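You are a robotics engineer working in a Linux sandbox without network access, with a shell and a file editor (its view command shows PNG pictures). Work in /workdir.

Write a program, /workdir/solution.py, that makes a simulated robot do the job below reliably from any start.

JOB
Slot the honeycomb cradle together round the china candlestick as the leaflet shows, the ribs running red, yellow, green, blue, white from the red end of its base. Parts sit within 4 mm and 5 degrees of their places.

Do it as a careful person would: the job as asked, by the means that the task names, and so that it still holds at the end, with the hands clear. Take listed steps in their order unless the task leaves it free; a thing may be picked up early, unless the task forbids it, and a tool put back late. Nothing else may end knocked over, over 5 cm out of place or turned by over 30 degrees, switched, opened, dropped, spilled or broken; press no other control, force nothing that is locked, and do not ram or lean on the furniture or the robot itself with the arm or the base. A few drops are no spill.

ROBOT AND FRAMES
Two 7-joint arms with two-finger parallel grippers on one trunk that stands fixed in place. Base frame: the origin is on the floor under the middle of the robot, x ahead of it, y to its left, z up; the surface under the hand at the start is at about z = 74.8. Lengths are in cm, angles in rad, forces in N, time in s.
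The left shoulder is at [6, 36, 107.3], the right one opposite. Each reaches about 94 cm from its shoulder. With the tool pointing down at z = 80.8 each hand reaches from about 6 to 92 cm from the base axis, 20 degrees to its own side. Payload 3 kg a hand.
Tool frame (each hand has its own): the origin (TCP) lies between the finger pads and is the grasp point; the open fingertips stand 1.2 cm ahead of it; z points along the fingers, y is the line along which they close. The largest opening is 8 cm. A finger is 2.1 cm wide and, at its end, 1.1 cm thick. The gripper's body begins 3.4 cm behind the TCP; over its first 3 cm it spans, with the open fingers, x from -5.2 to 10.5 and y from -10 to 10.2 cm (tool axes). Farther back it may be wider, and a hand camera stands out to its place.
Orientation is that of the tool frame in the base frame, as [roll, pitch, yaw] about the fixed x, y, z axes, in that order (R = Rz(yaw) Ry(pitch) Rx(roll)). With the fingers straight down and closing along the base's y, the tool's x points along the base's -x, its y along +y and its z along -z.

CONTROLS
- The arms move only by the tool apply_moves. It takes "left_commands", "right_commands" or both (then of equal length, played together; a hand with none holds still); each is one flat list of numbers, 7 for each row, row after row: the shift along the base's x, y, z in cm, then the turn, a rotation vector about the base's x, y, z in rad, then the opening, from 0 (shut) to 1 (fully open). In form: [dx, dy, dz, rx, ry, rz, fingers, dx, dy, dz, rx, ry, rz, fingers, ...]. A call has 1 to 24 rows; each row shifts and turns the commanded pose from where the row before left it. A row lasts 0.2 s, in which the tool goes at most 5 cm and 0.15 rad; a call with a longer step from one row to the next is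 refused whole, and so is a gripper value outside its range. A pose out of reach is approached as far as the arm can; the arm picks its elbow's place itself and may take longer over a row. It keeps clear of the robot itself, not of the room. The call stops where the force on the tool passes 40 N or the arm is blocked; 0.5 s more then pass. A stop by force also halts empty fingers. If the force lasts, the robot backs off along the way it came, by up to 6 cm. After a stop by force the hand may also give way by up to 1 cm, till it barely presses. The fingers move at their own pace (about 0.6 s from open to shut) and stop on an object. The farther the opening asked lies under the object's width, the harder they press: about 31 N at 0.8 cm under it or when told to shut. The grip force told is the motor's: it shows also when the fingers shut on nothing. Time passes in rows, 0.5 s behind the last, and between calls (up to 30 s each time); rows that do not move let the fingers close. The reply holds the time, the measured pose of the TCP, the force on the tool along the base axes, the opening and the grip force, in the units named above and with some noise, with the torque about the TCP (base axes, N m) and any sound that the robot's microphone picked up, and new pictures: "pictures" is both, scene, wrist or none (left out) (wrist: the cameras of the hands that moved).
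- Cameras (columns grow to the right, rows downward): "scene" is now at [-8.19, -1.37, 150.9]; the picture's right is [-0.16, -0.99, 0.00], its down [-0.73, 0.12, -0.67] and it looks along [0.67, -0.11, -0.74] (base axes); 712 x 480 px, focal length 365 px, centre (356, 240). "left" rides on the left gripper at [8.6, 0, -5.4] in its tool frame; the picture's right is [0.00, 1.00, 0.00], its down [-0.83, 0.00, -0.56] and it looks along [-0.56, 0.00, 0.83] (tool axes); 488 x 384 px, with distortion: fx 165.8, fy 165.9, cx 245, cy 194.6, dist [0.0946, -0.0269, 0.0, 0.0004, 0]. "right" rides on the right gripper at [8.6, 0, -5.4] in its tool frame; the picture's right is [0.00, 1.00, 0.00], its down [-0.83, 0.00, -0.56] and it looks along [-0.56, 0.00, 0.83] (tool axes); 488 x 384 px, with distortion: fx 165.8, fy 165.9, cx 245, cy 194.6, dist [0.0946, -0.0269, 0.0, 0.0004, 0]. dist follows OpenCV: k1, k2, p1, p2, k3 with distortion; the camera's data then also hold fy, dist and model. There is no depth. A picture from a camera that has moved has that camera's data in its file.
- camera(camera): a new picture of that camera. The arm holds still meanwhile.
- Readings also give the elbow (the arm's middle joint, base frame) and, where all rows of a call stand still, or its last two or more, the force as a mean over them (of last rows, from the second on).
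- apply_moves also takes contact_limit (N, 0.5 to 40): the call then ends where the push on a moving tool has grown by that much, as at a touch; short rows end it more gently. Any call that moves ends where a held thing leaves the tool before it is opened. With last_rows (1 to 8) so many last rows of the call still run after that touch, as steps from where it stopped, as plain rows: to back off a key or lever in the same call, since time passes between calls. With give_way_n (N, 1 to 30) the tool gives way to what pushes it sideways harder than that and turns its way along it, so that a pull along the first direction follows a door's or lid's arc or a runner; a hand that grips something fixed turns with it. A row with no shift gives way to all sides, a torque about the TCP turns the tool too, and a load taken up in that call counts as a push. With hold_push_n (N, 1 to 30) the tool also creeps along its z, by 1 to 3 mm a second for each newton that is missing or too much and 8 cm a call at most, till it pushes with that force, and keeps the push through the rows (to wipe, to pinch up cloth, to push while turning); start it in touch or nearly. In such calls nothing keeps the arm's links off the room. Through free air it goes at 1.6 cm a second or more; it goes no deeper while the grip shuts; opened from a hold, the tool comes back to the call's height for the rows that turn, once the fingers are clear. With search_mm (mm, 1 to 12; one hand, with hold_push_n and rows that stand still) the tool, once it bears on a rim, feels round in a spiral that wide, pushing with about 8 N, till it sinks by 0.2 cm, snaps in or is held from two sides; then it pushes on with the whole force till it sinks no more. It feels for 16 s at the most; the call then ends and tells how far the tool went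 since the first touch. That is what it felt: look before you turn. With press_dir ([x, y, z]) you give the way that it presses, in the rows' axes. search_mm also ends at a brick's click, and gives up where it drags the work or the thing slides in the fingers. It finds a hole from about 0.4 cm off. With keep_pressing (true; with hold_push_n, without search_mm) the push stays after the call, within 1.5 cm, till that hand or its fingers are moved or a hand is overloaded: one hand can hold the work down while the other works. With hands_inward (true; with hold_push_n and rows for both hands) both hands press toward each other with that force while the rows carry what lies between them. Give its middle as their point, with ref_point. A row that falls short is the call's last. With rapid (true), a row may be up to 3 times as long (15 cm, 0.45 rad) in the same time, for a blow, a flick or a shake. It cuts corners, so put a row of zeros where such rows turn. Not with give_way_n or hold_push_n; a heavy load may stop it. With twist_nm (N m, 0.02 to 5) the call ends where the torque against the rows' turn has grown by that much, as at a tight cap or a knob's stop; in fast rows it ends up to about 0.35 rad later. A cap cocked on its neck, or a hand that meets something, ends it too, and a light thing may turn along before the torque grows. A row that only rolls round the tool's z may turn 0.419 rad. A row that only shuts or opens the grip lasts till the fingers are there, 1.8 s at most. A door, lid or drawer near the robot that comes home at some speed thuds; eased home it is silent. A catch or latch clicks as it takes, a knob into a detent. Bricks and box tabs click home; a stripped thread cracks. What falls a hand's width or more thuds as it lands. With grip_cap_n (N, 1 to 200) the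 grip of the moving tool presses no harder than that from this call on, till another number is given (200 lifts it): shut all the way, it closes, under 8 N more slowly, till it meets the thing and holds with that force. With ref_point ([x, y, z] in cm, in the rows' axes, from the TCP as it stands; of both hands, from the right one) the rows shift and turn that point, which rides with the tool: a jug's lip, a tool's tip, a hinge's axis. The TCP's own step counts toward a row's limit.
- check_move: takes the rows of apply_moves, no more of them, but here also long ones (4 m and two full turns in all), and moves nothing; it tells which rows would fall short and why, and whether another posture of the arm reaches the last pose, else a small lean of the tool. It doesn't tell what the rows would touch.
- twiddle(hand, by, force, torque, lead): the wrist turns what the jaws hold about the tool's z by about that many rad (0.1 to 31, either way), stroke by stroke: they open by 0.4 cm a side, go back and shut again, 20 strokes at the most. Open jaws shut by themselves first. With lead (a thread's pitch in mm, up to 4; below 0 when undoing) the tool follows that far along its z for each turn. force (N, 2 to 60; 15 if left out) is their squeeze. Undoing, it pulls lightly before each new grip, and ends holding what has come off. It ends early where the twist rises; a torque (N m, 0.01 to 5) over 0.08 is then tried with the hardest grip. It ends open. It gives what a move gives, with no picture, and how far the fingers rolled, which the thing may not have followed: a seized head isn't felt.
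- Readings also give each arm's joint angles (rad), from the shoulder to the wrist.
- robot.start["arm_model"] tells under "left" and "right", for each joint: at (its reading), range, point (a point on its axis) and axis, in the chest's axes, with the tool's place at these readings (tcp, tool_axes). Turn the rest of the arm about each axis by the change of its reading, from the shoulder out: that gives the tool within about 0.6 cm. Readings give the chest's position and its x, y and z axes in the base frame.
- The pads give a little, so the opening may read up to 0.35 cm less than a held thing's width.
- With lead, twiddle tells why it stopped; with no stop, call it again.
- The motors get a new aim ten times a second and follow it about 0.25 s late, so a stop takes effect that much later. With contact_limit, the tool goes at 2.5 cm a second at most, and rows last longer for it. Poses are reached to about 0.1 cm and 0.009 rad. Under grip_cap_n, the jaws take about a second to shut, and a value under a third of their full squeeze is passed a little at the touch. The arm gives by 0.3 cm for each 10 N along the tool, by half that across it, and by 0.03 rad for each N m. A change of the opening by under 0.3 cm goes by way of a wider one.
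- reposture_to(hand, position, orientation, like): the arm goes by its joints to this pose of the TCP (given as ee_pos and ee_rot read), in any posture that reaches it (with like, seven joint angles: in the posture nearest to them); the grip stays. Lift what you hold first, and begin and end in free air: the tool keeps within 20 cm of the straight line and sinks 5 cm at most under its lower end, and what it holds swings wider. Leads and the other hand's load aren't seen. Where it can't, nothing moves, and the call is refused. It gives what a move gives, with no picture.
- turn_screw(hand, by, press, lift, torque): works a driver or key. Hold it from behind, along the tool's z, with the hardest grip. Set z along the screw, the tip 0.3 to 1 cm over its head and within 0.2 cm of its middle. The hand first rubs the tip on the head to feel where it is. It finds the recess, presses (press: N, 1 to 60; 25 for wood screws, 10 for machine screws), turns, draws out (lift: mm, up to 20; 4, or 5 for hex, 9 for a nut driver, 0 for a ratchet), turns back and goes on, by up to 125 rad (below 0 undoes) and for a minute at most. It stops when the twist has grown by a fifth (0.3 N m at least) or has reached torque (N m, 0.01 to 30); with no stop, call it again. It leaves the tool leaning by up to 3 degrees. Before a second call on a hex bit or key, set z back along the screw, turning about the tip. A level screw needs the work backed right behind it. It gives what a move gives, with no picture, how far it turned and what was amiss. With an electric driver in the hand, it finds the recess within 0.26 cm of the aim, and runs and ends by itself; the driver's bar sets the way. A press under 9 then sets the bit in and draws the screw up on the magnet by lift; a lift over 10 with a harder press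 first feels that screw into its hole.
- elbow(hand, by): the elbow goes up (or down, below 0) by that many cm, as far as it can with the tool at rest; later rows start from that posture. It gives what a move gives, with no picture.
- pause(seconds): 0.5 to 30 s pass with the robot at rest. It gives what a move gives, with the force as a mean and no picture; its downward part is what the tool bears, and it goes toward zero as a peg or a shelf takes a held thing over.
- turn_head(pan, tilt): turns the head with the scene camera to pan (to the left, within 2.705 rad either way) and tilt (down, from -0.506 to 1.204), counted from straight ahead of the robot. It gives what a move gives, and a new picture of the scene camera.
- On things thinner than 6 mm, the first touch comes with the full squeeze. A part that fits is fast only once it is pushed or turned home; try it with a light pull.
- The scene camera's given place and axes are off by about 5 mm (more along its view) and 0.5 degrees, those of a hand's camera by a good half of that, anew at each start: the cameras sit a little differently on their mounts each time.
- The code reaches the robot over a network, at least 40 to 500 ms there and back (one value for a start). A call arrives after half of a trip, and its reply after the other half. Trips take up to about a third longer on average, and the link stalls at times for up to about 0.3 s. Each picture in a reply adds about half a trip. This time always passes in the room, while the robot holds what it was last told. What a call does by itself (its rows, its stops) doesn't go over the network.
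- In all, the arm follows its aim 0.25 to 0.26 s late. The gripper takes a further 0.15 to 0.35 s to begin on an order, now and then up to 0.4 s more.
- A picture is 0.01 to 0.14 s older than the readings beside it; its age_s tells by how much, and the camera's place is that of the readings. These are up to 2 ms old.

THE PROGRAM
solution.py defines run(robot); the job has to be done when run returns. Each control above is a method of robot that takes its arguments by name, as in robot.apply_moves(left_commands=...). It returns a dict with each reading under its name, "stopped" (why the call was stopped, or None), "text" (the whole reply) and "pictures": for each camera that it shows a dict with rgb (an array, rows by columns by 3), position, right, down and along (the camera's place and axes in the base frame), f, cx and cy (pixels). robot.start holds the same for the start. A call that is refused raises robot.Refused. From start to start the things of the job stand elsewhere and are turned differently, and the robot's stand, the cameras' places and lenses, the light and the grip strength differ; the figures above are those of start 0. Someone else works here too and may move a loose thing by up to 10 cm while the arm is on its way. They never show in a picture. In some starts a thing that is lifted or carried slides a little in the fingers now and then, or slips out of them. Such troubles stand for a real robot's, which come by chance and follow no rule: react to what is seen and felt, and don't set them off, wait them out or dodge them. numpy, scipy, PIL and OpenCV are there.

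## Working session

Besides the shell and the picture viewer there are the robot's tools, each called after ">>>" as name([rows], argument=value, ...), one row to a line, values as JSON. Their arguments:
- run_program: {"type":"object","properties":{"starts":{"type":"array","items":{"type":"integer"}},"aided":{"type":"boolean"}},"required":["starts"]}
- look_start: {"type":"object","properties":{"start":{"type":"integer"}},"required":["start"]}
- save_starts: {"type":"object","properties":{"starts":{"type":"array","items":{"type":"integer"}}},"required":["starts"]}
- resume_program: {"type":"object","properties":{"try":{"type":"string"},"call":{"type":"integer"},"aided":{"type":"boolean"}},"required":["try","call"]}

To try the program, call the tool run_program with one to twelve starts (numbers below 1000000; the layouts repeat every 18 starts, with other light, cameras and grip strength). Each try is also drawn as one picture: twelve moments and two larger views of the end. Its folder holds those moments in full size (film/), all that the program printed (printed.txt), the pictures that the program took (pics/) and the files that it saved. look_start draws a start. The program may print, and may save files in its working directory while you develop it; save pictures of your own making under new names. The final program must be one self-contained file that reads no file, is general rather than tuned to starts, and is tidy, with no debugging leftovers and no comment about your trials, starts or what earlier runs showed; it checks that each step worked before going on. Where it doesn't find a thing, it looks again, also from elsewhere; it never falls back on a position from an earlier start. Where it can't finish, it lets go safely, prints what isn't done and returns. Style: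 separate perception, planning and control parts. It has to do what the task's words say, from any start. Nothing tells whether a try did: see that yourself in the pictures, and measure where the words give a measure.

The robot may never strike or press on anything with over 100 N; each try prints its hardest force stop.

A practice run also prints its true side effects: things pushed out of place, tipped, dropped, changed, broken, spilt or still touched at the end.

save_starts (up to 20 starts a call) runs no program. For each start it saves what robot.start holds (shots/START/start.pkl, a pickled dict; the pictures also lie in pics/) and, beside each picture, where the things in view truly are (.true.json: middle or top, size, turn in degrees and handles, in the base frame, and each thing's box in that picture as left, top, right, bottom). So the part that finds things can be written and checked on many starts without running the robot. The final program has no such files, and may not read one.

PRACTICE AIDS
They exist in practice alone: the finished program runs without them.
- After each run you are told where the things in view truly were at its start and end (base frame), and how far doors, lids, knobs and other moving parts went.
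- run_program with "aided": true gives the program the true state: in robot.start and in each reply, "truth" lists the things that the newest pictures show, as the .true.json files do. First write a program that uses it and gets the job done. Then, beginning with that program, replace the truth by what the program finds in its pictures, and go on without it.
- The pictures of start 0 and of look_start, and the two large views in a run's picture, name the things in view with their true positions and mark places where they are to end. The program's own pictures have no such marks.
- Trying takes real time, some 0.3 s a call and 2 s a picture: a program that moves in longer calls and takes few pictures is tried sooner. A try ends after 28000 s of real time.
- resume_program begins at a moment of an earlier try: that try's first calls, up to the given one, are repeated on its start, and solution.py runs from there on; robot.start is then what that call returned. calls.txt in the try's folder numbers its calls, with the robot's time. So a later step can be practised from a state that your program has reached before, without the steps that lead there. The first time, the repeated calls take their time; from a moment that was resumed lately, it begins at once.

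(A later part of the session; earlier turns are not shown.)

```bash
cd /workdir; cat src/d_plan.py src/e_control.py
```

```text
# ======================================================================================================
# Planning
# ======================================================================================================

SHOULDER = {hand: np.array([6.0, 36.0 * side, 107.3]) for hand, side in SIDE.items()}
UPPER_ARM, FOREARM = 32.7, 39.3
ARM_FOLDED, ARM_LENGTH = 24.0, 71.3  # shoulder to wrist, a little inside what the elbow allows
HAND_BODY = [(-2.0, 2.0, -8.4, 7.0, -3.4, -2.3), (-3.1, 3.1, -8.4, 7.0, -3.4, -2.7),
             (-3.5, 3.5, -10.2, 10.2, -4.0, -3.35), (-4.5, 4.5, -10.2, 10.2, -12.6, -4.0),
             (-5.3, -4.0, -3.0, 3.0, -9.0, -4.4), (6.5, 10.5, -2.3, 2.3, -9.0, -4.5),
             (0.0, 9.0, -2.3, 2.3, -13.0, -6.8), (-5.0, 5.0, -5.0, 5.0, -28.0, -12.6)]
SLACK = 0.8  # how much wider than a part the fingers stand when they pass over it


def wrist_centre(hand, tool):
    root = tool[:3, 3] - 20.7 * tool[:3, 2]
    inward = SHOULDER[hand] - root
    return root + 8.8 * unit(inward - tool[:3, 2] * (inward @ tool[:3, 2]))


def stretch(hand, tool):
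    return np.linalg.norm(wrist_centre(hand, tool) - SHOULDER[hand])


def bend(hand, tool):
    """How far the fingers point below the forearm, in rad.  Near zero the wrist flips over."""
    reach = wrist_centre(hand, tool) - SHOULDER[hand]
    length, ahead = np.linalg.norm(reach), unit(reach)
    up = unit((0, 0, 1) - ahead * ahead[2])
    dip = 0.21 + np.arccos(np.clip((FOREARM ** 2 + length ** 2 - UPPER_ARM ** 2) / (2 * FOREARM * length), -1, 1))
    return np.arctan2(-tool[:3, 2] @ up, tool[:3, 2] @ ahead) - dip


def easy_yaw(hand, tool):
    """The turn about the vertical at which the last joint stands in the middle of its range."""
    return heading(tool[:3, 3] - SHOULDER[hand]) - 45 * SIDE[hand]


def split_yaw(hand, tool):
    """The tool's turn about the vertical, counted the way the wrist takes to it, and the tilt that remains."""
    x, y, z, w = Rotation.from_matrix(tool[:3, :3] @ DOWN[:3, :3].T).as_quat()
    middle = easy_yaw(hand, tool)
    yaw = middle + (2 * np.degrees(np.arctan2(z, w)) - middle + 180) % 360 - 180
    return yaw, rotvec((turn("z", -yaw) @ tool @ DOWN.T)[:3, :3])


def upright(hand, tool):
    return shift(*tool[:3, 3]) @ turn("z", split_yaw(hand, tool)[0]) @ DOWN


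def reachable(hand, tool):
    return (ARM_FOLDED < stretch(hand, tool) < ARM_LENGTH and bend(hand, tool) > 0.1
            and abs(split_yaw(hand, tool)[0] - easy_yaw(hand, tool)) < 158)


def pulled_in(hand, tool, spare=1.0):
    """The pose drawn toward the shoulder till the arm has some length to spare."""
    for _ in range(60):
        if stretch(hand, tool) < ARM_LENGTH - spare:
            break
        tool = shift(*0.7 * unit(SHOULDER[hand][:2] - tool[:2, 3])) @ tool
    return tool


def between(hand, start, end, step=4.5, step_degrees=8.0):
    """Poses from start to end along a straight line, turning the way that the wrist allows."""
    (yaw_a, tilt_a), (yaw_b, tilt_b) = split_yaw(hand, start), split_yaw(hand, end)
    angle = np.hypot(yaw_b - yaw_a, np.degrees(np.linalg.norm(tilt_b - tilt_a)))
    count = int(max(1, np.ceil(np.linalg.norm(end[:3, 3] - start[:3, 3]) / step), np.ceil(angle / step_degrees)))
    return [make_pose(start[:3, 3] + t * (end[:3, 3] - start[:3, 3]),
                      turn("z", yaw_a + t * (yaw_b - yaw_a))[:3, :3] @ matrix(tilt_a + t * (tilt_b - tilt_a))
                      @ DOWN[:3, :3]) for t in np.arange(1, count + 1) / count]


def follow(hand, start, waypoints, step=4.5, step_degrees=8.0):
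    return [pose for a, b in zip([start, *waypoints], waypoints) for pose in between(hand, a, b, step, step_degrees)]


def finger_boxes(tool, opening):
    inner = opening / 2
    return boxes(tool, [(-wide, wide, *sorted((side * inner, side * (inner + thick))), back, front)
                        for side in (1, -1)
                        for wide, thick, back, front in ((1.1, 1.1, -0.4, 1.2), (1.2, 2.1, -3.4, -0.39))])


def hand_boxes(hand, tool, opening):
    wrist = boxes(shift(*wrist_centre(hand, tool)), (-6.5, 6.5, -6.5, 6.5, -6, 6))
    return np.vstack([finger_boxes(tool, opening), boxes(tool, HAND_BODY), wrist])


def route(hand, start, end, bench, opening, load=None, grasp=None):
    """Waypoints up from start, across and down to end that keep the hand and its load clear, or None."""
    obstacles = bench.obstacles(without=load)

    def swept(poses):
        held = [load.solid(pose @ inverse(grasp)) for pose in poses] if load else []
        return np.vstack([hand_boxes(hand, pose, opening) for pose in poses] + held)

    def lifted(pose, height):
        return raised(pose, max(0.0, height - pose[2, 3]))

    least_bend = min(0.2, bend(hand, start) - 0.05, bend(hand, end) - 0.05)
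    hubs = [None] + [bench.spot(ahead, left * SIDE[hand], 0) for ahead, left in ((-2, 12), (-12, 20), (4, 0), (8, 20))]
    for rise, hub, straighten in itertools.product((8, 11, 14, 17, 20, 23, 27), hubs, (False, True)):
        first, last = lifted(start, bench.level + rise), lifted(end, bench.level + rise)
        middle = [upright(hand, pose) if straighten else pose.copy() for pose in (first, last)]
        for pose in middle if hub is not None else ():
            pose[:3, 3] = *hub[:2], max(first[2, 3], last[2, 3])
        waypoints = [first, *middle, last] if straighten or hub is not None else [first, last]
        poses = follow(hand, first, waypoints[1:], 3.0, 12.0)
        if not all(ARM_FOLDED < stretch(hand, pose) < ARM_LENGTH + 0.5 and bend(hand, pose) > least_bend
                   for pose in poses):
            continue
        room, things = obstacles[:3], np.vstack([obstacles[3:], bench.blanket(4.0)])
        if (gap(swept(poses), room) > min(1.5, gap(swept([first, last]), room) - 0.1)
                and gap(swept(poses + [first] * (rise < 20)), things) > 1.5):
            return [*waypoints, end]
    return None


@dataclass
class Transfer:
    """One way to take a part from where it is to a goal."""
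    hand: str
    grasp: np.ndarray    # the tool in the part's frame
    source: np.ndarray   # the part when the fingers have shut on it
    goal: np.ndarray     # the part when it is let go
    opening: float
    cost: float

    @property
    def pick(self):
        return self.source @ self.grasp

    @property
    def approach(self):
        return raised(self.pick, 2.0 + self.opening / 2)

    @property
    def lifted(self):
        return shift(*2.5 * unit(self.source[:3, 2] + (0, 0, 1))) @ self.pick

    @property
    def place(self):
        return self.goal @ self.grasp

    def hover(self, entry):
        return raised(self.place, entry + 1.6)


def board_grasps(kind):
    """Grasps on a board's upper edge as (tool in the board's frame, cost), from good to poor."""
    half, height = BOARD[kind]
    spots = {"wall": (2.25, 6.75, 11.4), "lower": (4.2, half - 0.25), "upper": (0.0, 4.5, half - 0.25),
             "rail": (0.0, 2.6, 5.5, 8.0, half - 0.6)}[kind]
    for along in sorted({sign * a for a in spots for sign in (1, -1)}):
        outward = np.sign(along)
        for tilt in (0, 10, 22, 28, 35, 50) if abs(along) > 4.3 else (0,):
            for flip, depth in itertools.product((0, 180), (0.8, 0.25, 0.1, -0.1)):
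                if depth < 0.25 and tilt == 0:
                    continue
                tool = shift(along, 0, height - depth) @ turn("y", outward * tilt) @ turn("z", flip) @ DOWN
                camera_outside = tilt > 0 and tool[2, 0] < 0
                yield tool, 0.25 * abs(along) + 0.05 * tilt + 1.5 * (0.8 - depth) + 0.6 * camera_outside


def stick_grasps():
    """Grasps across the candlestick's flank: near its balance point, and slim enough to pass between the walls."""
    for flip in (0, 180):
        yield shift(0.7, 0, 0.5) @ turn("z", flip) @ DOWN, 0.0


def transfers(part, goals, bench, hands=HANDS):
    """All ways to take the part to one of the goals that fit the arms and the room, the best first."""
    obstacles = bench.obstacles(without=part)
    is_stick = part.kind == "stick"
    in_rack = part.pose[2, 3] > bench.level + (BENCH_LEVEL + RACK_LEVEL) / 2
    leans = (0,) if is_stick else (0, 4, 7, 10) if in_rack else (0, 6, 12, 20, 30)
    ends = [(goal @ turn("z", spin) @ turn("x", lean), 0.5 * abs(lean) + 0.01 * k) for k, goal in enumerate(goals)
            for spin in ((0,) if is_stick else (0, 180)) for lean in ((0, 2.5, -2.5) if part.kind == "wall" else (0,))]
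    found = []
    for grasp, grasp_cost in stick_grasps() if is_stick else board_grasps(part.kind):
        if gap(boxes(grasp, HAND_BODY), part.solid(np.eye(4))) < (-0.7 if is_stick else 0.3):
            continue
        for hand in hands:
            places = []
            for goal, cost in ends:
                tool = goal @ grasp
                if reachable(hand, tool) and reachable(hand, raised(tool, 10)):
                    clear = 1.0 if is_stick else gap(hand_boxes(hand, tool, part.width + SLACK), obstacles)
                    if clear > 0.05:
                        places.append((goal, cost + pose_cost(hand, tool, clear)))
            for lean in sorted({sign * a for a in leans for sign in (1, -1)}) if places else ():
                source = part.pose @ turn("x", lean)
                tool = source @ grasp
                sway = np.sin(np.radians(abs(lean))) * (grasp[2, 3] + 0.5)
                opening = part.width + SLACK + 2 * sway + 0.8 * is_stick
                if not (reachable(hand, tool) and stretch(hand, source @ shift(z=12) @ grasp) < ARM_LENGTH + 0.3):
                    continue
                passing = [hand_boxes(hand, raised(tool, up), opening) for up in (0, 3, 6, 10)]
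                clear = gap(np.vstack(passing + [part.solid(source @ shift(z=2))]), obstacles)
                if clear < 0.05:
                    continue
                cost = grasp_cost + 0.22 * abs(lean) + pose_cost(hand, tool, clear)
                for goal, place_cost in places:
                    spin = abs(split_yaw(hand, tool)[0] - split_yaw(hand, goal @ grasp)[0])
                    found.append(Transfer(hand, grasp, source, goal, opening, cost + place_cost + 0.006 * spin))
    return sorted(found, key=lambda t: t.cost)


def pose_cost(hand, tool, clear):
    """Tight places, a stretched arm and a wrist that is nearly straight or turned far round count against a pose."""
    wound = max(0.0, abs(split_yaw(hand, tool)[0] - easy_yaw(hand, tool)) - 125)
    reach = stretch(hand, tool)
    return (max(0.0, 0.8 - clear) + 0.5 * max(0.0, reach - 69.5) + 0.02 * reach + 0.02 * wound
            + 8 * max(0.0, 0.35 - bend(hand, tool)))


def standing_spots(bench):
    """Places on the bench's front edge, before the racks, where a rail is in nobody's way."""
    spots = [shift(*bench.spot(-12.4, 25 * side, BENCH_LEVEL)) @ turn("z", 90) for side in (1, -1)]
    return [spot for spot in spots if gap(Part("rail").solid(spot), bench.obstacles()[3:]) > 1.2]


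def shut_in(rail, pose, bench):
    """Whether a rail at this pose would be out of the hands' reach once the rest of the cradle stands."""
    later, moved_rail = Bench(bench.base), replace(rail, pose=pose)
    later.fixtures = bench.fixtures
    later.parts = [moved_rail] + [Part(part.kind, part.colour, bench.cradle @ seat) for part in bench.parts
                                  if part.kind != "rail" for seat in seats(part.kind, part.colour)]
    return not transfers(moved_rail, [bench.cradle @ seat for seat in seats("rail")], later)


def tamping_poses(hand, part, seat, point, bench):
    """Poses in which the shut fingers' tips touch a seated board's rim, those nearest to a point first."""
    obstacles, height = bench.obstacles(without=part), BOARD[part.kind][1]
    poses = []
    for grasp, cost in board_grasps(part.kind):
        tip = apply(grasp, [(-0.9, 0, 1.2), (0.9, 0, 1.2)])
        tip = tip[tip[:, 2].argmin()]
        along = np.clip(grasp[0, 3], -BOARD[part.kind][0] + 1.0, BOARD[part.kind][0] - 1.0)
        tool = seat @ shift(along - tip[0], 0, height - tip[2]) @ grasp
        if reachable(hand, tool) and gap(hand_boxes(hand, tool, 0.0), obstacles) > 0.05:
            poses.append((np.linalg.norm(tool[:3, 3] - point) + cost + pose_cost(hand, tool, 1.0), tool))
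    return [tool for _, tool in sorted(poses, key=lambda pair: pair[0])]


def stick_shoves(seat, offset):
    """Strokes of the shut fingers that bring the candlestick's end from this offset back to its place."""
    side = np.sign(offset)
    return [[seat @ shift(side * along, 0, 1.9) @ turn("z", flip) @ DOWN for along in (13.4 + abs(offset), 12.35)]
            for flip in (0, 180)]


def viewpoint(camera, yaw, tilt):
    """The tool pose that puts its camera at a point.  With a tilt of 34 degrees the camera looks straight down."""
    return shift(*camera) @ turn("z", yaw) @ turn("y", tilt) @ DOWN @ shift(-8.6, 0, 5.4)


def viewpoints(hand, point, height, bench, yaw, tilt):
    """Tool poses from which the hand's camera sees a point, those most like the one asked for first."""
    obstacles, found = bench.obstacles(), []
    for more, lean, veer in itertools.product((0, 3, 7), (34, 22, 10, 0), range(-180, 180, 30)):
        back = (height + more) * np.tan(np.radians(max(20.0 - lean, -5.0)))
        camera = point + apply(turn("z", yaw + veer), (-back, 0, height + more))
        camera[1] = np.clip(camera[1], bench.cradle[1, 3] - 36, bench.cradle[1, 3] + 33)
        wanted = viewpoint(camera, yaw + veer, lean)
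        tool = pulled_in(hand, wanted)
        short = np.linalg.norm(tool - wanted)
        if short < 6 + 2 * more and reachable(hand, tool) and bend(hand, tool) > 0.25:
            spin = abs(split_yaw(hand, tool)[0] - yaw)
            found.append((0.3 * more + 0.5 * short + 0.05 * abs(lean - tilt) + 0.012 * spin
                          + pose_cost(hand, tool, 1.0), tool))
    return (tool for _, tool in sorted(found, key=lambda pair: pair[0])
            if gap(hand_boxes(hand, tool, 8.0), obstacles) > 1.6)


def parking(hand, middle):
    """A pose beside the robot that leaves the bench to the other hand and to the head's camera."""
    return shift(37, SIDE[hand] * np.clip(44 + SIDE[hand] * middle, 40, 56), 110) @ DOWN
# ======================================================================================================
# Control
# ======================================================================================================

class Arms:
    """Moves the hands between poses and keeps the newest readings."""

    def __init__(self, robot):
        self.robot = robot
        self.state = dict(robot.start)
        self.opening = {hand: 8.0 for hand in HANDS}

    def pose(self, hand):
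        return make_pose(self.state[f"{hand}_ee_pos"],
                         Rotation.from_euler("xyz", self.state[f"{hand}_ee_rot"]).as_matrix())

    def width(self, hand):
        return self.state[f"{hand}_grip_width"]

    def _rows(self, hand, poses):
        """Rows through the poses.  Steps too small for the arm to take are carried over to the next row."""
        rows, at = [], self.pose(hand)
        for pose in poses:
            step, spin = pose[:3, 3] - at[:3, 3], rotvec(pose[:3, :3] @ at[:3, :3].T)
            step *= np.linalg.norm(step) > 0.055
            spin *= np.linalg.norm(spin) > 0.0055
            rows.append([*step, *spin, self.opening[hand] / 8])
            at = make_pose(at[:3, 3] + step, matrix(spin) @ at[:3, :3])
        return rows

    def _still(self, hand, count):
        return [[0.0] * 6 + [self.opening[hand] / 8]] * count

    def _play(self, hand, rows, **options):
        """Runs the rows and tells whether all of them ran."""
        for first in range(0, len(rows), 24):
            commands = [float(value) for row in rows[first:first + 24] for value in row]
            self.state.update(self.robot.apply_moves(**{f"{hand}_commands": commands}, **options))
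            if self.state["stopped"]:
                return False
        return True

    def can_follow(self, hand, waypoints):
        rows = self._rows(hand, follow(hand, self.pose(hand), waypoints, 200.0, 80.0))[:24]
        try:
            reply = self.robot.check_move(**{f"{hand}_commands": [float(v) for row in rows for v in row]})
        except self.robot.Refused:
            return False
        return "fall short" not in reply["text"]

    def move(self, hand, waypoints, step=4.5, opening=None):
        """Goes through free air and tells whether the hand arrived."""
        if opening is not None:
            self.opening[hand] = min(8.0, opening)
        rows = self._rows(hand, follow(hand, self.pose(hand), waypoints, step)) + self._still(hand, 1)
        return self._play(hand, rows) and np.linalg.norm(self.pose(hand)[:3, 3] - waypoints[-1][:3, 3]) < 1.0

    def align(self, hand, goal):
        """Takes out the last millimetre.  A small turn is made as a larger one there and back."""
        for _ in range(2):
            at = self.pose(hand)
            off, spin = goal[:3, 3] - at[:3, 3], rotvec(goal[:3, :3] @ at[:3, :3].T)
            if np.linalg.norm(off[:2]) < 0.06 and abs(off[2]) < 0.15 and np.linalg.norm(spin) < 0.004:
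                return
            detour = [make_pose(at[:3, 3], matrix(-0.007 * unit(spin)) @ at[:3, :3])]
            poses = (detour if 0.003 < np.linalg.norm(spin) < 0.006 else []) + between(hand, at, goal, 1.0)
            self._play(hand, self._rows(hand, poses) + self._still(hand, 2))

    def feel(self, hand, goal, limit, step=0.4):
        """Goes slowly to the goal, or to where something pushes back.  Returns the way that is left."""
        rows = self._rows(hand, between(hand, self.pose(hand), goal, step))
        self._play(hand, rows, contact_limit=limit)
        return np.linalg.norm(goal[:3, 3] - self.pose(hand)[:3, 3])

    def grip(self, hand, opening):
        self.opening[hand] = min(8.0, opening)
        self._play(hand, self._still(hand, 3))
        return self.width(hand)

    def rise(self, hand, height):
        return self.move(hand, [raised(self.pose(hand), height)], 1.5)

    def untwist(self, hand):
        """Where the arm has wound itself up, takes it to the same pose in a posture like its first."""
        joints, first = self.state[f"{hand}_joint angles"], self.robot.start[f"{hand}_joint angles"]
        if joints[5] < 0.1 or abs(joints[4]) > 1.9 or abs(joints[0] + joints[2]) > 2.0:
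            try:
                self.state.update(self.robot.reposture_to(hand=hand, position=self.state[f"{hand}_ee_pos"],
                                                          orientation=self.state[f"{hand}_ee_rot"], like=first))
            except self.robot.Refused:
                pass

    def turn_head(self, pan, tilt):
        return self.robot.turn_head(pan=pan, tilt=tilt)["pictures"]["scene"]

    def picture(self, camera):
        return self.robot.camera(camera=camera)["pictures"][camera]
```

```bash
cd /workdir; cat src/f_job.py; cat dev/plantest.py dev/trace.py dev/recorder.py dev/mkdev.sh dev/mk.sh
```

```text
# ======================================================================================================
# The job
# ======================================================================================================

# Views of a hand's half of the bench: ahead of the base, outward, the camera's height, the tool's turn and tilt.
# The many different turns are what tells how the camera sits on the hand.
SURVEY = ((-2, 28, 21, 0, 22), (4, 22, 23, 0, 0), (14, 10, 24, 30, 0), (0, 0, 22, 70, 10), (-2, 26, 20, 90, 34),
          (10, 25, 23, 135, 22), (20, 28, 24, 180, 34), (17, 17, 24, 180, 22), (16, 2, 24, 170, 22), (0, 4, 20, 150, 10))
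ENTRY = {"wall": 1.5, "lower": 9.2, "stick": 7.1, "upper": 4.2, "rail": 2.2}  # from the first touch to the seat
NUDGES = ((0, 0), (0.25, 0), (-0.25, 0), (0, 0.25), (0, -0.25), (0.55, 0), (-0.55, 0))


class Job:
    def __init__(self, robot):
        self.arms = Arms(robot)
        self.bench = None
        self.mounts = {}
        self.parked = set()

    # ---------------------------------------------------------------------------------- getting about

    def travel(self, hand, pose, opening=None, load=None, grasp=None):
        """Takes a hand to a pose by a clear route, and tells whether it got there."""
        widest = max(self.arms.width(hand), opening or 0.0)
        way = route(hand, self.arms.pose(hand), pose, self.bench, widest, load, grasp)
        if way is None or not self.arms.can_follow(hand, way):
            return False
        self.parked.discard(hand)
        return self.arms.move(hand, way, 4.5 if load is None else 3.0, opening)

    def park(self, hand):
        if hand in self.parked:
            return
        if not self.travel(hand, parking(hand, self.bench.cradle[1, 3]), 8.0):
            self.arms.rise(hand, max(2.0, self.bench.level + 24 - self.arms.pose(hand)[2, 3]))
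            self.arms.untwist(hand)
            if not self.travel(hand, parking(hand, self.bench.cradle[1, 3]), 8.0):
                return
        self.arms.untwist(hand)
        self.parked.add(hand)

    def go(self, hand, pose, opening=None):
        self.park(OTHER[hand])
        return self.travel(hand, pose, opening)

    # ---------------------------------------------------------------------------------- looking

    def view(self, hand):
        return View(self.arms.picture(hand), self.arms.pose(hand), self.arms.width(hand), self.mounts.get(hand))

    def look(self, hand, point, height, yaw=None, tilt=34.0):
        """A list with one view of a point, or with none where the hand cannot get there."""
        yaw = split_yaw(hand, self.arms.pose(hand))[0] if yaw is None else yaw
        for _ in range(2):
            for pose in itertools.islice(viewpoints(hand, point, height, self.bench, yaw, tilt), 10):
                if self.go(hand, pose, 8.0):
                    return [self.view(hand)]
            self.park(hand)
        return []

    def look_round(self, hand, ahead=0.0):
        return [view for x, y, height, yaw, tilt in SURVEY for view in
                self.look(hand, self.bench.spot(x + ahead, y * SIDE[hand], 0), height, -yaw * SIDE[hand], tilt)]

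    def look_closely(self, hand, part, yaw=None):
        """Views from either side of a part."""
        across = part.pose[:3, 1] * np.sign(part.pose[:3, 1] @ (part.top - SHOULDER[hand]))
        views = self.look(hand, part.top + 4 * across, 14.0, yaw)
        short = min([0.0] + [(view.eye - part.top) @ across - 4 for view in views])
        return views + self.look(hand, part.top + (short - 4) * across, 14.0)

    def survey(self):
        """Finds the base with the head's camera, and then everything else with those on the hands."""
        for hand in HANDS:
            x, y, z = self.arms.pose(hand)[:3, 3]
            self.arms.move(hand, [shift(min(x, 45), y, max(z, 108)) @ DOWN, parking(hand, 0.0)])
        base = find_base([View(self.arms.picture("scene"))], WORK_AREA)
        for pan, tilt in ((0.0, 0.8), (0.4, 0.9), (-0.4, 0.9), (0.0, 1.1)):
            base = base or find_base([View(self.arms.turn_head(pan, tilt))], WORK_AREA)
        if base is None:
            raise GiveUp("the base is not to be seen")
        self.bench = bench = Bench(base)
        bench.fixtures = [bench.blanket(8.0), likely_leaflet(bench)]
        views, clouds = {hand: self.look_round(hand) for hand in reversed(HANDS)}, []
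        for hand in HANDS:
            if len(views[hand]) < 5:
                raise GiveUp(f"the {hand} hand cannot get to look at the bench")
            mount, cloud = calibrate(views[hand])
            clouds.append(cloud)
            for view in views[hand]:
                view.camera = view.tool @ mount
        read_bench(bench, views)
        self.mounts = {hand: inverse(views[hand][0].tool) @ views[hand][0].camera for hand in HANDS}
        leaflet = find_leaflet(np.vstack(clouds), bench)
        bench.fixtures = [likely_leaflet(bench) if leaflet is None else leaflet]

    def search(self, part):
        """Looks for a part that is not where it was: round that place first, then all over the bench."""
        last, part.pose = part.pose, None
        if last is not None:
            x, y, _ = last[:3, 3]
            hand = "left" if y > self.bench.cradle[1, 3] else "right"
            views = [view for dx, dy in ((-8, -7), (-8, 7), (6, 7), (6, -7), (0, 0))
                     for view in self.look(hand, np.array([x + dx, y + dy, self.bench.level]), 23.0)]
            find_parts(self.bench, views, (x - 26, x + 26, y - 26, y + 26), [part] * (len(views) > 1))
        for ahead in (0.0, 7.0):
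            if part.pose is None:
                views = [view for hand in HANDS for view in self.look_round(hand, ahead)]
                find_parts(self.bench, views, self.bench.area, [part] * (len(views) > 1))
        if part.pose is None:
            raise GiveUp(f"the {part.name} is not to be seen standing on the bench")

    # ---------------------------------------------------------------------------------- handling

    def choose(self, part, goals, hands=HANDS):
        """The best transfer that the arm can follow from where it is, or None."""
        for plan in transfers(part, goals, self.bench, hands)[:60]:
            self.park(OTHER[plan.hand])
            there = route(plan.hand, self.arms.pose(plan.hand), plan.approach, self.bench, 8.0)
            onward = there and self.onward(part, plan)
            if onward and self.arms.can_follow(plan.hand, there + onward):
                return plan
        return None

    def onward(self, part, plan):
        """The waypoints of a transfer from the grasp on, or None."""
        way = route(plan.hand, plan.lifted, plan.hover(ENTRY[part.kind]), self.bench, plan.opening, part, plan.grasp)
        return way and [plan.pick, plan.lifted, *way, plan.place]

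    def prepare(self, part, goals):
        """Plans a transfer and measures the part afresh for it.  Returns None where that has to be tried again."""
        if part.pose is None:
            self.search(part)
        plan = self.choose(part, goals)
        if plan is None:
            for hand in HANDS:
                self.park(hand)
            return None
        views = self.look_closely(plan.hand, part, split_yaw(plan.hand, plan.pick)[0])
        seen = replace(part)
        if not views or settle(seen, views, self.bench.placed(part)) < SURE:
            self.search(part)
            return None
        seen.pose = levelled(seen.pose)
        plan.source, part.pose = seen.pose @ inverse(part.pose) @ plan.source, seen.pose
        return plan

    def pick_up(self, part, plan):
        """Tells whether the part hangs in the fingers.  If not, they are empty and clear."""
        arms, hand = self.arms, plan.hand
        if not self.go(hand, plan.approach, plan.opening):
            self.park(hand)
            return False
        arms.align(hand, plan.approach)
        onward = self.onward(part, plan)
        if not (onward and arms.can_follow(hand, onward)):
            arms.rise(hand, 5.0)
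            self.park(hand)
            return False
        if still_there(part, self.view(hand), self.bench.placed(part)) and arms.feel(hand, plan.pick, 5.0, 0.5) < 0.5:
            arms.grip(hand, 0.0)
            if self.holds(hand, part) and any(arms.feel(hand, plan.lifted, limit, 0.6) < 0.8 for limit in (12.0, 20.0)):
                if self.holds(hand, part):
                    return True
            else:
                arms.feel(hand, plan.pick, 6.0)
        arms.grip(hand, plan.opening)
        arms.rise(hand, 6.0)
        self.search(part)
        return False

    def holds(self, hand, part):
        return 0.7 < self.arms.width(hand) / part.width < 1.25

    def lower(self, hand, part, place, nudges):
        """Lets the held part down to a place, trying a little to the sides where it catches.  Tells if it is down."""
        arms, near_enough = self.arms, 1.8 if part.kind == "stick" else 0.95
        for along, across in nudges:
            target = shift(*place.goal[:3, :2] @ (along, across)) @ place.place
            if along or across:
                arms.feel(hand, raised(arms.pose(hand), 0.7), 15.0)
                arms.feel(hand, raised(target, arms.pose(hand)[2, 3] - target[2, 3]), 4.0)
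            for limit in (5.0,) if part.kind == "stick" else (6.0, 8.0, 12.0, 16.0):
                arms.feel(hand, raised(target, -0.3), limit)
                above = arms.pose(hand)[2, 3] - target[2, 3]
                if above < 0.25:
                    break
            if above < near_enough:
                return True
        return False

    def let_go(self, hand, part, clearance):
        self.arms.grip(hand, self.arms.width(hand) + (0.45 if part.kind == "stick" else SLACK + 0.1))
        self.arms.rise(hand, clearance)

    def deliver(self, part, plan):
        """Takes the held part to its goal and tells whether it was left there.  If not, it is put back."""
        arms, hand, hover = self.arms, plan.hand, plan.hover(ENTRY[part.kind])
        arrived = self.travel(hand, hover, None, part, plan.grasp)
        if arrived and self.holds(hand, part):
            arms.align(hand, hover)
            nudges = [(0, side) for side in (0, 0.13, -0.13, 0.26, -0.26)] if part.kind == "stick" else NUDGES
            if self.lower(hand, part, plan, nudges) and self.holds(hand, part):
                self.let_go(hand, part, ENTRY[part.kind] + 2.5)
                return True
            arms.feel(hand, hover, 20.0, 0.6)
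        if self.holds(hand, part):
            back = replace(plan, goal=plan.source)
            if not self.travel(hand, back.hover(1.0), None, part, plan.grasp):
                raise GiveUp(f"the {part.name} can neither be set in nor be put back")
            arms.align(hand, back.hover(1.0))
            self.lower(hand, part, back, NUDGES)
        else:
            part.pose = arms.pose(hand) @ inverse(plan.grasp)
        self.let_go(hand, part, 6.0)
        self.search(part)
        return False

    def transfer(self, part, goals):
        """Takes a part to one of the goals.  Returns that goal and the hand that did it."""
        for _ in range(5):
            plan = self.prepare(part, goals)
            if plan and self.pick_up(part, plan) and self.deliver(part, plan):
                part.pose = min(goals, key=lambda goal: np.linalg.norm(goal[:3, 3] - plan.goal[:3, 3]))
                return plan.hand
        raise GiveUp(f"the {part.name} could not be moved")

    def push(self, hand, start, end, limit):
        """Goes to start with shut fingers, pushes toward end and draws back.  Tells whether the hand got there."""
        above = raised(start, 5.0)
        if not self.go(hand, above, 0.0):
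            return False
        self.arms.align(hand, above)
        if self.arms.feel(hand, start, 4.0, 0.6) < 0.4:
            self.arms.feel(hand, end, limit, 0.2)
            self.arms.move(hand, [start], 1.0)
        self.arms.rise(hand, 6.0)
        return True

    def correct(self, hand, part, seat, error):
        """Presses a board down where it stands high, or shoves the candlestick along to its place."""
        if part.kind == "stick":
            pushes, limit = stick_shoves(seat, error[0, 3]), 4.0
        else:
            ends = apply(seat @ error, part.shape.bounds * (1, 0, 0))
            pushes, limit = [(raised(tool, 1.6), raised(tool, -0.4)) for tool in
                             tamping_poses(hand, part, seat, ends[ends[:, 2].argmax()], self.bench)[:8]], 16.0
        for start, end in pushes:
            if reachable(hand, start) and self.push(hand, start, end, limit):
                return

    # ---------------------------------------------------------------------------------- the leaflet's steps

    def free_rails(self):
        """Stands a rail elsewhere if the growing cradle would shut it in."""
        for rail in [part for part in self.bench.parts if part.kind == "rail" and part.pose is not None]:
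            if shut_in(rail, rail.pose, self.bench):
                spots = [spot for spot in standing_spots(self.bench) if not shut_in(rail, spot, self.bench)]
                if spots:
                    hand = self.transfer(rail, spots)
                    if settle(rail, self.look_closely(hand, rail), self.bench.placed(rail)) < SURE:
                        self.search(rail)

    def fit(self, part):
        """Sets a part into the cradle and makes sure that it sits there."""
        taken = [other.pose for other in self.bench.parts if other.seated and other.kind == part.kind]
        places = [self.bench.cradle @ seat for seat in seats(part.kind, part.colour)]
        places = [place for place in places if not any(np.allclose(place, pose) for pose in taken)]
        hand = self.transfer(part, sorted(places, key=lambda place: -place[0, 3]))
        for attempt in range(4):
            views = self.look_closely(hand, part)
            error = seat_error(part, part.pose, views, self.bench.placed(part)) if views else None
            if error is not None:
                part.seated = sits_within(part, error, 0.22 if attempt < 2 and part.kind == "stick" else 0.36)
                if part.seated:
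                    return
                self.correct(hand, part, part.pose, error)
        raise GiveUp(f"the {part.name} does not sit in its place")

    def assemble(self):
        self.survey()
        self.free_rails()
        for kind in ("wall", "lower", "stick", "upper", "rail"):
            parts = [part for part in self.bench.parts if part.kind == kind]
            if kind in ("wall", "rail"):
                parts.sort(key=lambda part: np.inf if part.pose is None else part.pose[0, 3])
            for part in parts:
                self.fit(part)

    def finish(self):
        """Sets down whatever a hand still holds, and takes both hands away."""
        for hand in HANDS if self.bench else ():
            if self.arms.opening[hand] == 0 and self.arms.width(hand) > 0.5:
                self.arms.feel(hand, raised(self.arms.pose(hand), -25.0), 4.0, 0.6)
                self.arms.grip(hand, self.arms.width(hand) + SLACK)
                self.arms.rise(hand, 12.0)
            self.park(hand)


def run(robot):
    job = Job(robot)
    try:
        job.assemble()
        print("The cradle stands round the candlestick.")
    except (GiveUp, robot.Refused) as trouble:
        parts = job.bench.parts if job.bench else []
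        print(f"Stopped: {trouble}.  Not in place:", ", ".join(p.name for p in parts if not p.seated) or "all parts")
    job.finish()
import sys,time; sys.path.insert(0,'/workdir/dev')
from util import *
from sol import *
cal=pickle.load(open('/workdir/dev/cal.pkl','rb'))
for run in sys.argv[1:]:
    R=records(run); n=max(k for k,r in enumerate(R) if r['tag']=='survey')+1; P=truth_parts(R,n)
    B=Bench([p for p in P if p.kind=='base'][0]); B.fixtures=[B.blanket(8),likely_leaflet(B)]; print(run,B.cradle[:3,3])
    own=B.parts; t=time.time()
    for h in HANDS:
        at=parking(h,B.cradle[1,3]); o=[]
        for x,y,H,yaw,tilt in SURVEY:
            for k,M in enumerate(itertools.islice(viewpoints(h,B.spot(x,y*SIDE[h],0),H,B,-yaw*SIDE[h],tilt),10)):
                w=route(h,at,M,B,8)
                if w: at=M; o.append((k,len(w),round(split_yaw(h,M)[0]),round(np.degrees(np.arccos(-M[2,2]))))); break
            else: o.append(None)
        print('  ',h,o,'%.0fs'%(time.time()-t))
    B.parts=[p for p in P if p.kind!='base']; B.fixtures=[find_leaflet(np.vstack([cal[run,h][1] for h in HANDS]),B)]
    def show(p,goals):
        t0=time.time(); o=transfers(p,goals,B); t1=time.time()
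        for k,plan in enumerate(o[:60]):
            h=plan.hand;G=plan.grasp
            b=route(h,plan.lifted,plan.hover(ENTRY[p.kind]),B,plan.opening,p,G); a=b and route(h,parking(h,B.cradle[1,3]),plan.approach,B,8)
            if a:
                print('  ',p.name,h[0],k,'of',len(o),'at',G[0,3].round(1),'tilt',round(np.degrees(np.arccos(-G[2,2]))),'yaw',round(split_yaw(h,plan.pick)[0]),round(split_yaw(h,plan.place)[0]),'lean',round(np.degrees(np.arccos(min(1,plan.source[2,2])))),'cost',round(plan.cost,1),'bend',round(bend(h,plan.pick),2),round(bend(h,plan.place),2),'t %.0f %.0f'%(t1-t0,time.time()-t1),len(b),round(b[0][2,3]-76.3))
                p.pose=min(goals,key=lambda g:np.linalg.norm(g[:3,3]-plan.goal[:3,3])); return
        print('  ',p.name,'NONE',len(o))
    for r in [p for p in B.parts if p.kind=='rail']:
        if shut_in(r,r.pose,B):
            sp=[s for s in standing_spots(B) if not shut_in(r,s,B)]; print('   stage',len(sp)); show(r,sp)
    for kind in ('wall','lower','stick','upper','rail'):
        parts=sorted([p for p in B.parts if p.kind==kind],key=lambda p:COLOURS.index(p.colour) if p.colour else p.pose[0,3])
        for i,p in enumerate(parts): show(p,[B.cradle@seats(kind,p.colour)[i if kind in('wall','rail') else 0]])
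# ---------------------------------------------------------------- development trace
import time as _time
DEBUG = type('Sink', (), {'append': lambda s, x: None})()
KIND={'wall':'wall','lower':'lower','upper':'upper','rail':'rail','candlestick':'stick','cradle base':'base'}
def kind_of(t):
    for k,v in KIND.items():
        if k in t['name']: return v,(t['name'].split('-')[0] if 'taped' in t['name'] else '')
def _report(rec, word, part, pose=None):
    pose = part.pose if pose is None else pose
    L=[t for t in rec.truth or [] if kind_of(t)==(part.kind,part.colour)]
    if pose is None or not L: return print('  ', word, part.name, 'no pose' if pose is None else pose[:3, 3])
    c=apply(pose,[0,0,BOARD[part.kind][1]/2 if part.kind in BOARD else 0]); t=min(L,key=lambda t:np.linalg.norm(t['centre']-c)); d=t['centre']-c
    print('  ',word,part.name,'true off',d,'yaw',t['yaw'],round(heading(pose[:3,0]),1),'tilt',t.get('tilt'),'!!!' if np.linalg.norm(d)>0.3 else '')
_plain_run = run
def run(robot):
    np.set_printoptions(suppress=True,linewidth=200,precision=2,legacy='1.25')
    rec=Recorder(robot); out=sys.stdout; sys.stdout=open('dev.txt','w',buffering=1); notes=[]
    def wrap(name, after=None, tag=True):
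        f=getattr(Job,name)
        def g(self,*a,**k):
            old=rec.tag; rec.job=self
            if tag: rec.tag=name
            if name in('fit','search','correct'): print('=====',name,[x.name for x in a if isinstance(x,Part)])
            if name in('search','correct'): notes.append((name,[x.name for x in a if isinstance(x,Part)][0]))
            try: r=f(self,*a,**k)
            finally: rec.tag=old
            if after: after(self,r,*a)
            if name in('pick_up','deliver','prepare','lower') and not r: print('   FAILED',name); notes.append((name,[x.name for x in a if isinstance(x,Part)][0]))
            return r
        setattr(Job,name,g)
    def plan(s,p,part,goals,*a):
        if p is None: return print('   NO PLAN')
        h=p.hand; G=p.grasp
        print('   plan',h,'at',G[:3,3],'z',G[:3,2],'yaw',round(split_yaw(h,p.pick)[0]),round(split_yaw(h,p.place)[0]),'lean',np.degrees(p.source[:2,2]),np.degrees(p.goal[:2,2]),'cost',round(p.cost,1),'stretch',round(stretch(h,p.pick),1),round(stretch(h,p.place),1),'bend',round(bend(h,p.pick),2),round(bend(h,p.place),2))
    def surveyed(s,r):
        rec.truth=rec.known
        for p in [s.bench.base]+s.bench.parts: _report(rec,'survey',p)
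        print('   mounts',[s.mounts[h][:3,3] for h in HANDS])
    for n in('park','search','lower','correct','free_rails','let_go','look_closely'): wrap(n)
    wrap('survey',surveyed); wrap('choose',plan,False); wrap('prepare',lambda s,r,part,g:_report(rec,'prepared',part)); wrap('pick_up'); wrap('deliver')
    wrap('fit',lambda s,r,part:_report(rec,'RESULT',part))
    try: _plain_run(rec)
    finally:
        rec.save(); sys.stdout.close(); sys.stdout=out
        print(notes,[l[:200] for l in open('dev.txt') if l.startswith(('Stopped','The cradle'))],rec.n,'calls',round(_time.process_time()),'s cpu')


# ---------------------------------------------------------------- development recorder
import pickle, sys
class Recorder:
    def __init__(s, robot):
        s.r = robot; s.Refused = robot.Refused; s.log = []; s.tag = ''; s.start = robot.start
        s.truth = robot.start.get('truth'); s.n = 0; s.known = []; s.keep('start', {}, robot.start); s.last = {}
    def keep(s, name, args, o):
        e = {k: v for k, v in o.items() if k != 'pictures'}
        e['pictures'] = {c: dict(p, rgb=cv2.imencode('.png', p['rgb'])[1]) for c, p in (o.get('pictures') or {}).items()}
        if o.get('truth') is not None: 
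            s.truth = o['truth']; s.known = o['truth'] + [t for t in s.known if not any(u['name'] == t['name'] and np.linalg.norm(np.subtract(u['centre'], t['centre'])) < 1 for u in o['truth'])]
        s.log.append(dict(call=name, args=args, tag=s.tag, reply=e))
    def __getattr__(s, name):
        def call(**args):
            s.n += 1
            try: o = getattr(s.r, name)(**args)
            except s.Refused as e:
                print('   REFUSED', name, e); raise
            s.keep(name, args, o)
            if name == 'apply_moves':
                h = 'left' if 'left_commands' in args else 'right'
                extra = [l for l in o['text'].split('\n') if not l.startswith(('left', 'right', 'time', 'chest', 'head'))]
                print(f"  #{s.n} {o['time_s']:.1f} {h[0]} {s.tag} n{len(args[h+'_commands'])//7}", o[h+'_ee_pos'], 'F', o.get(h+'_mean force', o[h+'_ft_force']), o[h+'_ft_torque'], 'w', o[h+'_grip_width'], o[h+'_gripper_force'], 'q', np.round(o[h+'_joint angles'], 1), ' '.join(extra)[:200])
            if name == 'reposture_to': print('   REPOSTURE', args['hand'], o[args['hand']+'_joint angles'])
            if name == 'check_move' and 'fall short' in o['text']: print('   check', o['text'][:160].replace('\n', ' '))
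            return o
        return call
    def save(s):
        pickle.dump(s.log, open('log.pkl', 'wb'))
#!/bin/sh
cd /workdir; dev/mk.sh src/a_head.py src/b_kit.py src/c_perception.py src/d_plan.py src/e_control.py src/f_job.py dev/recorder.py dev/trace.py
#!/bin/sh
cd /workdir; for f in "$@"; do cat $f; echo; echo; done > solution.py; python3 -c "import solution"
```

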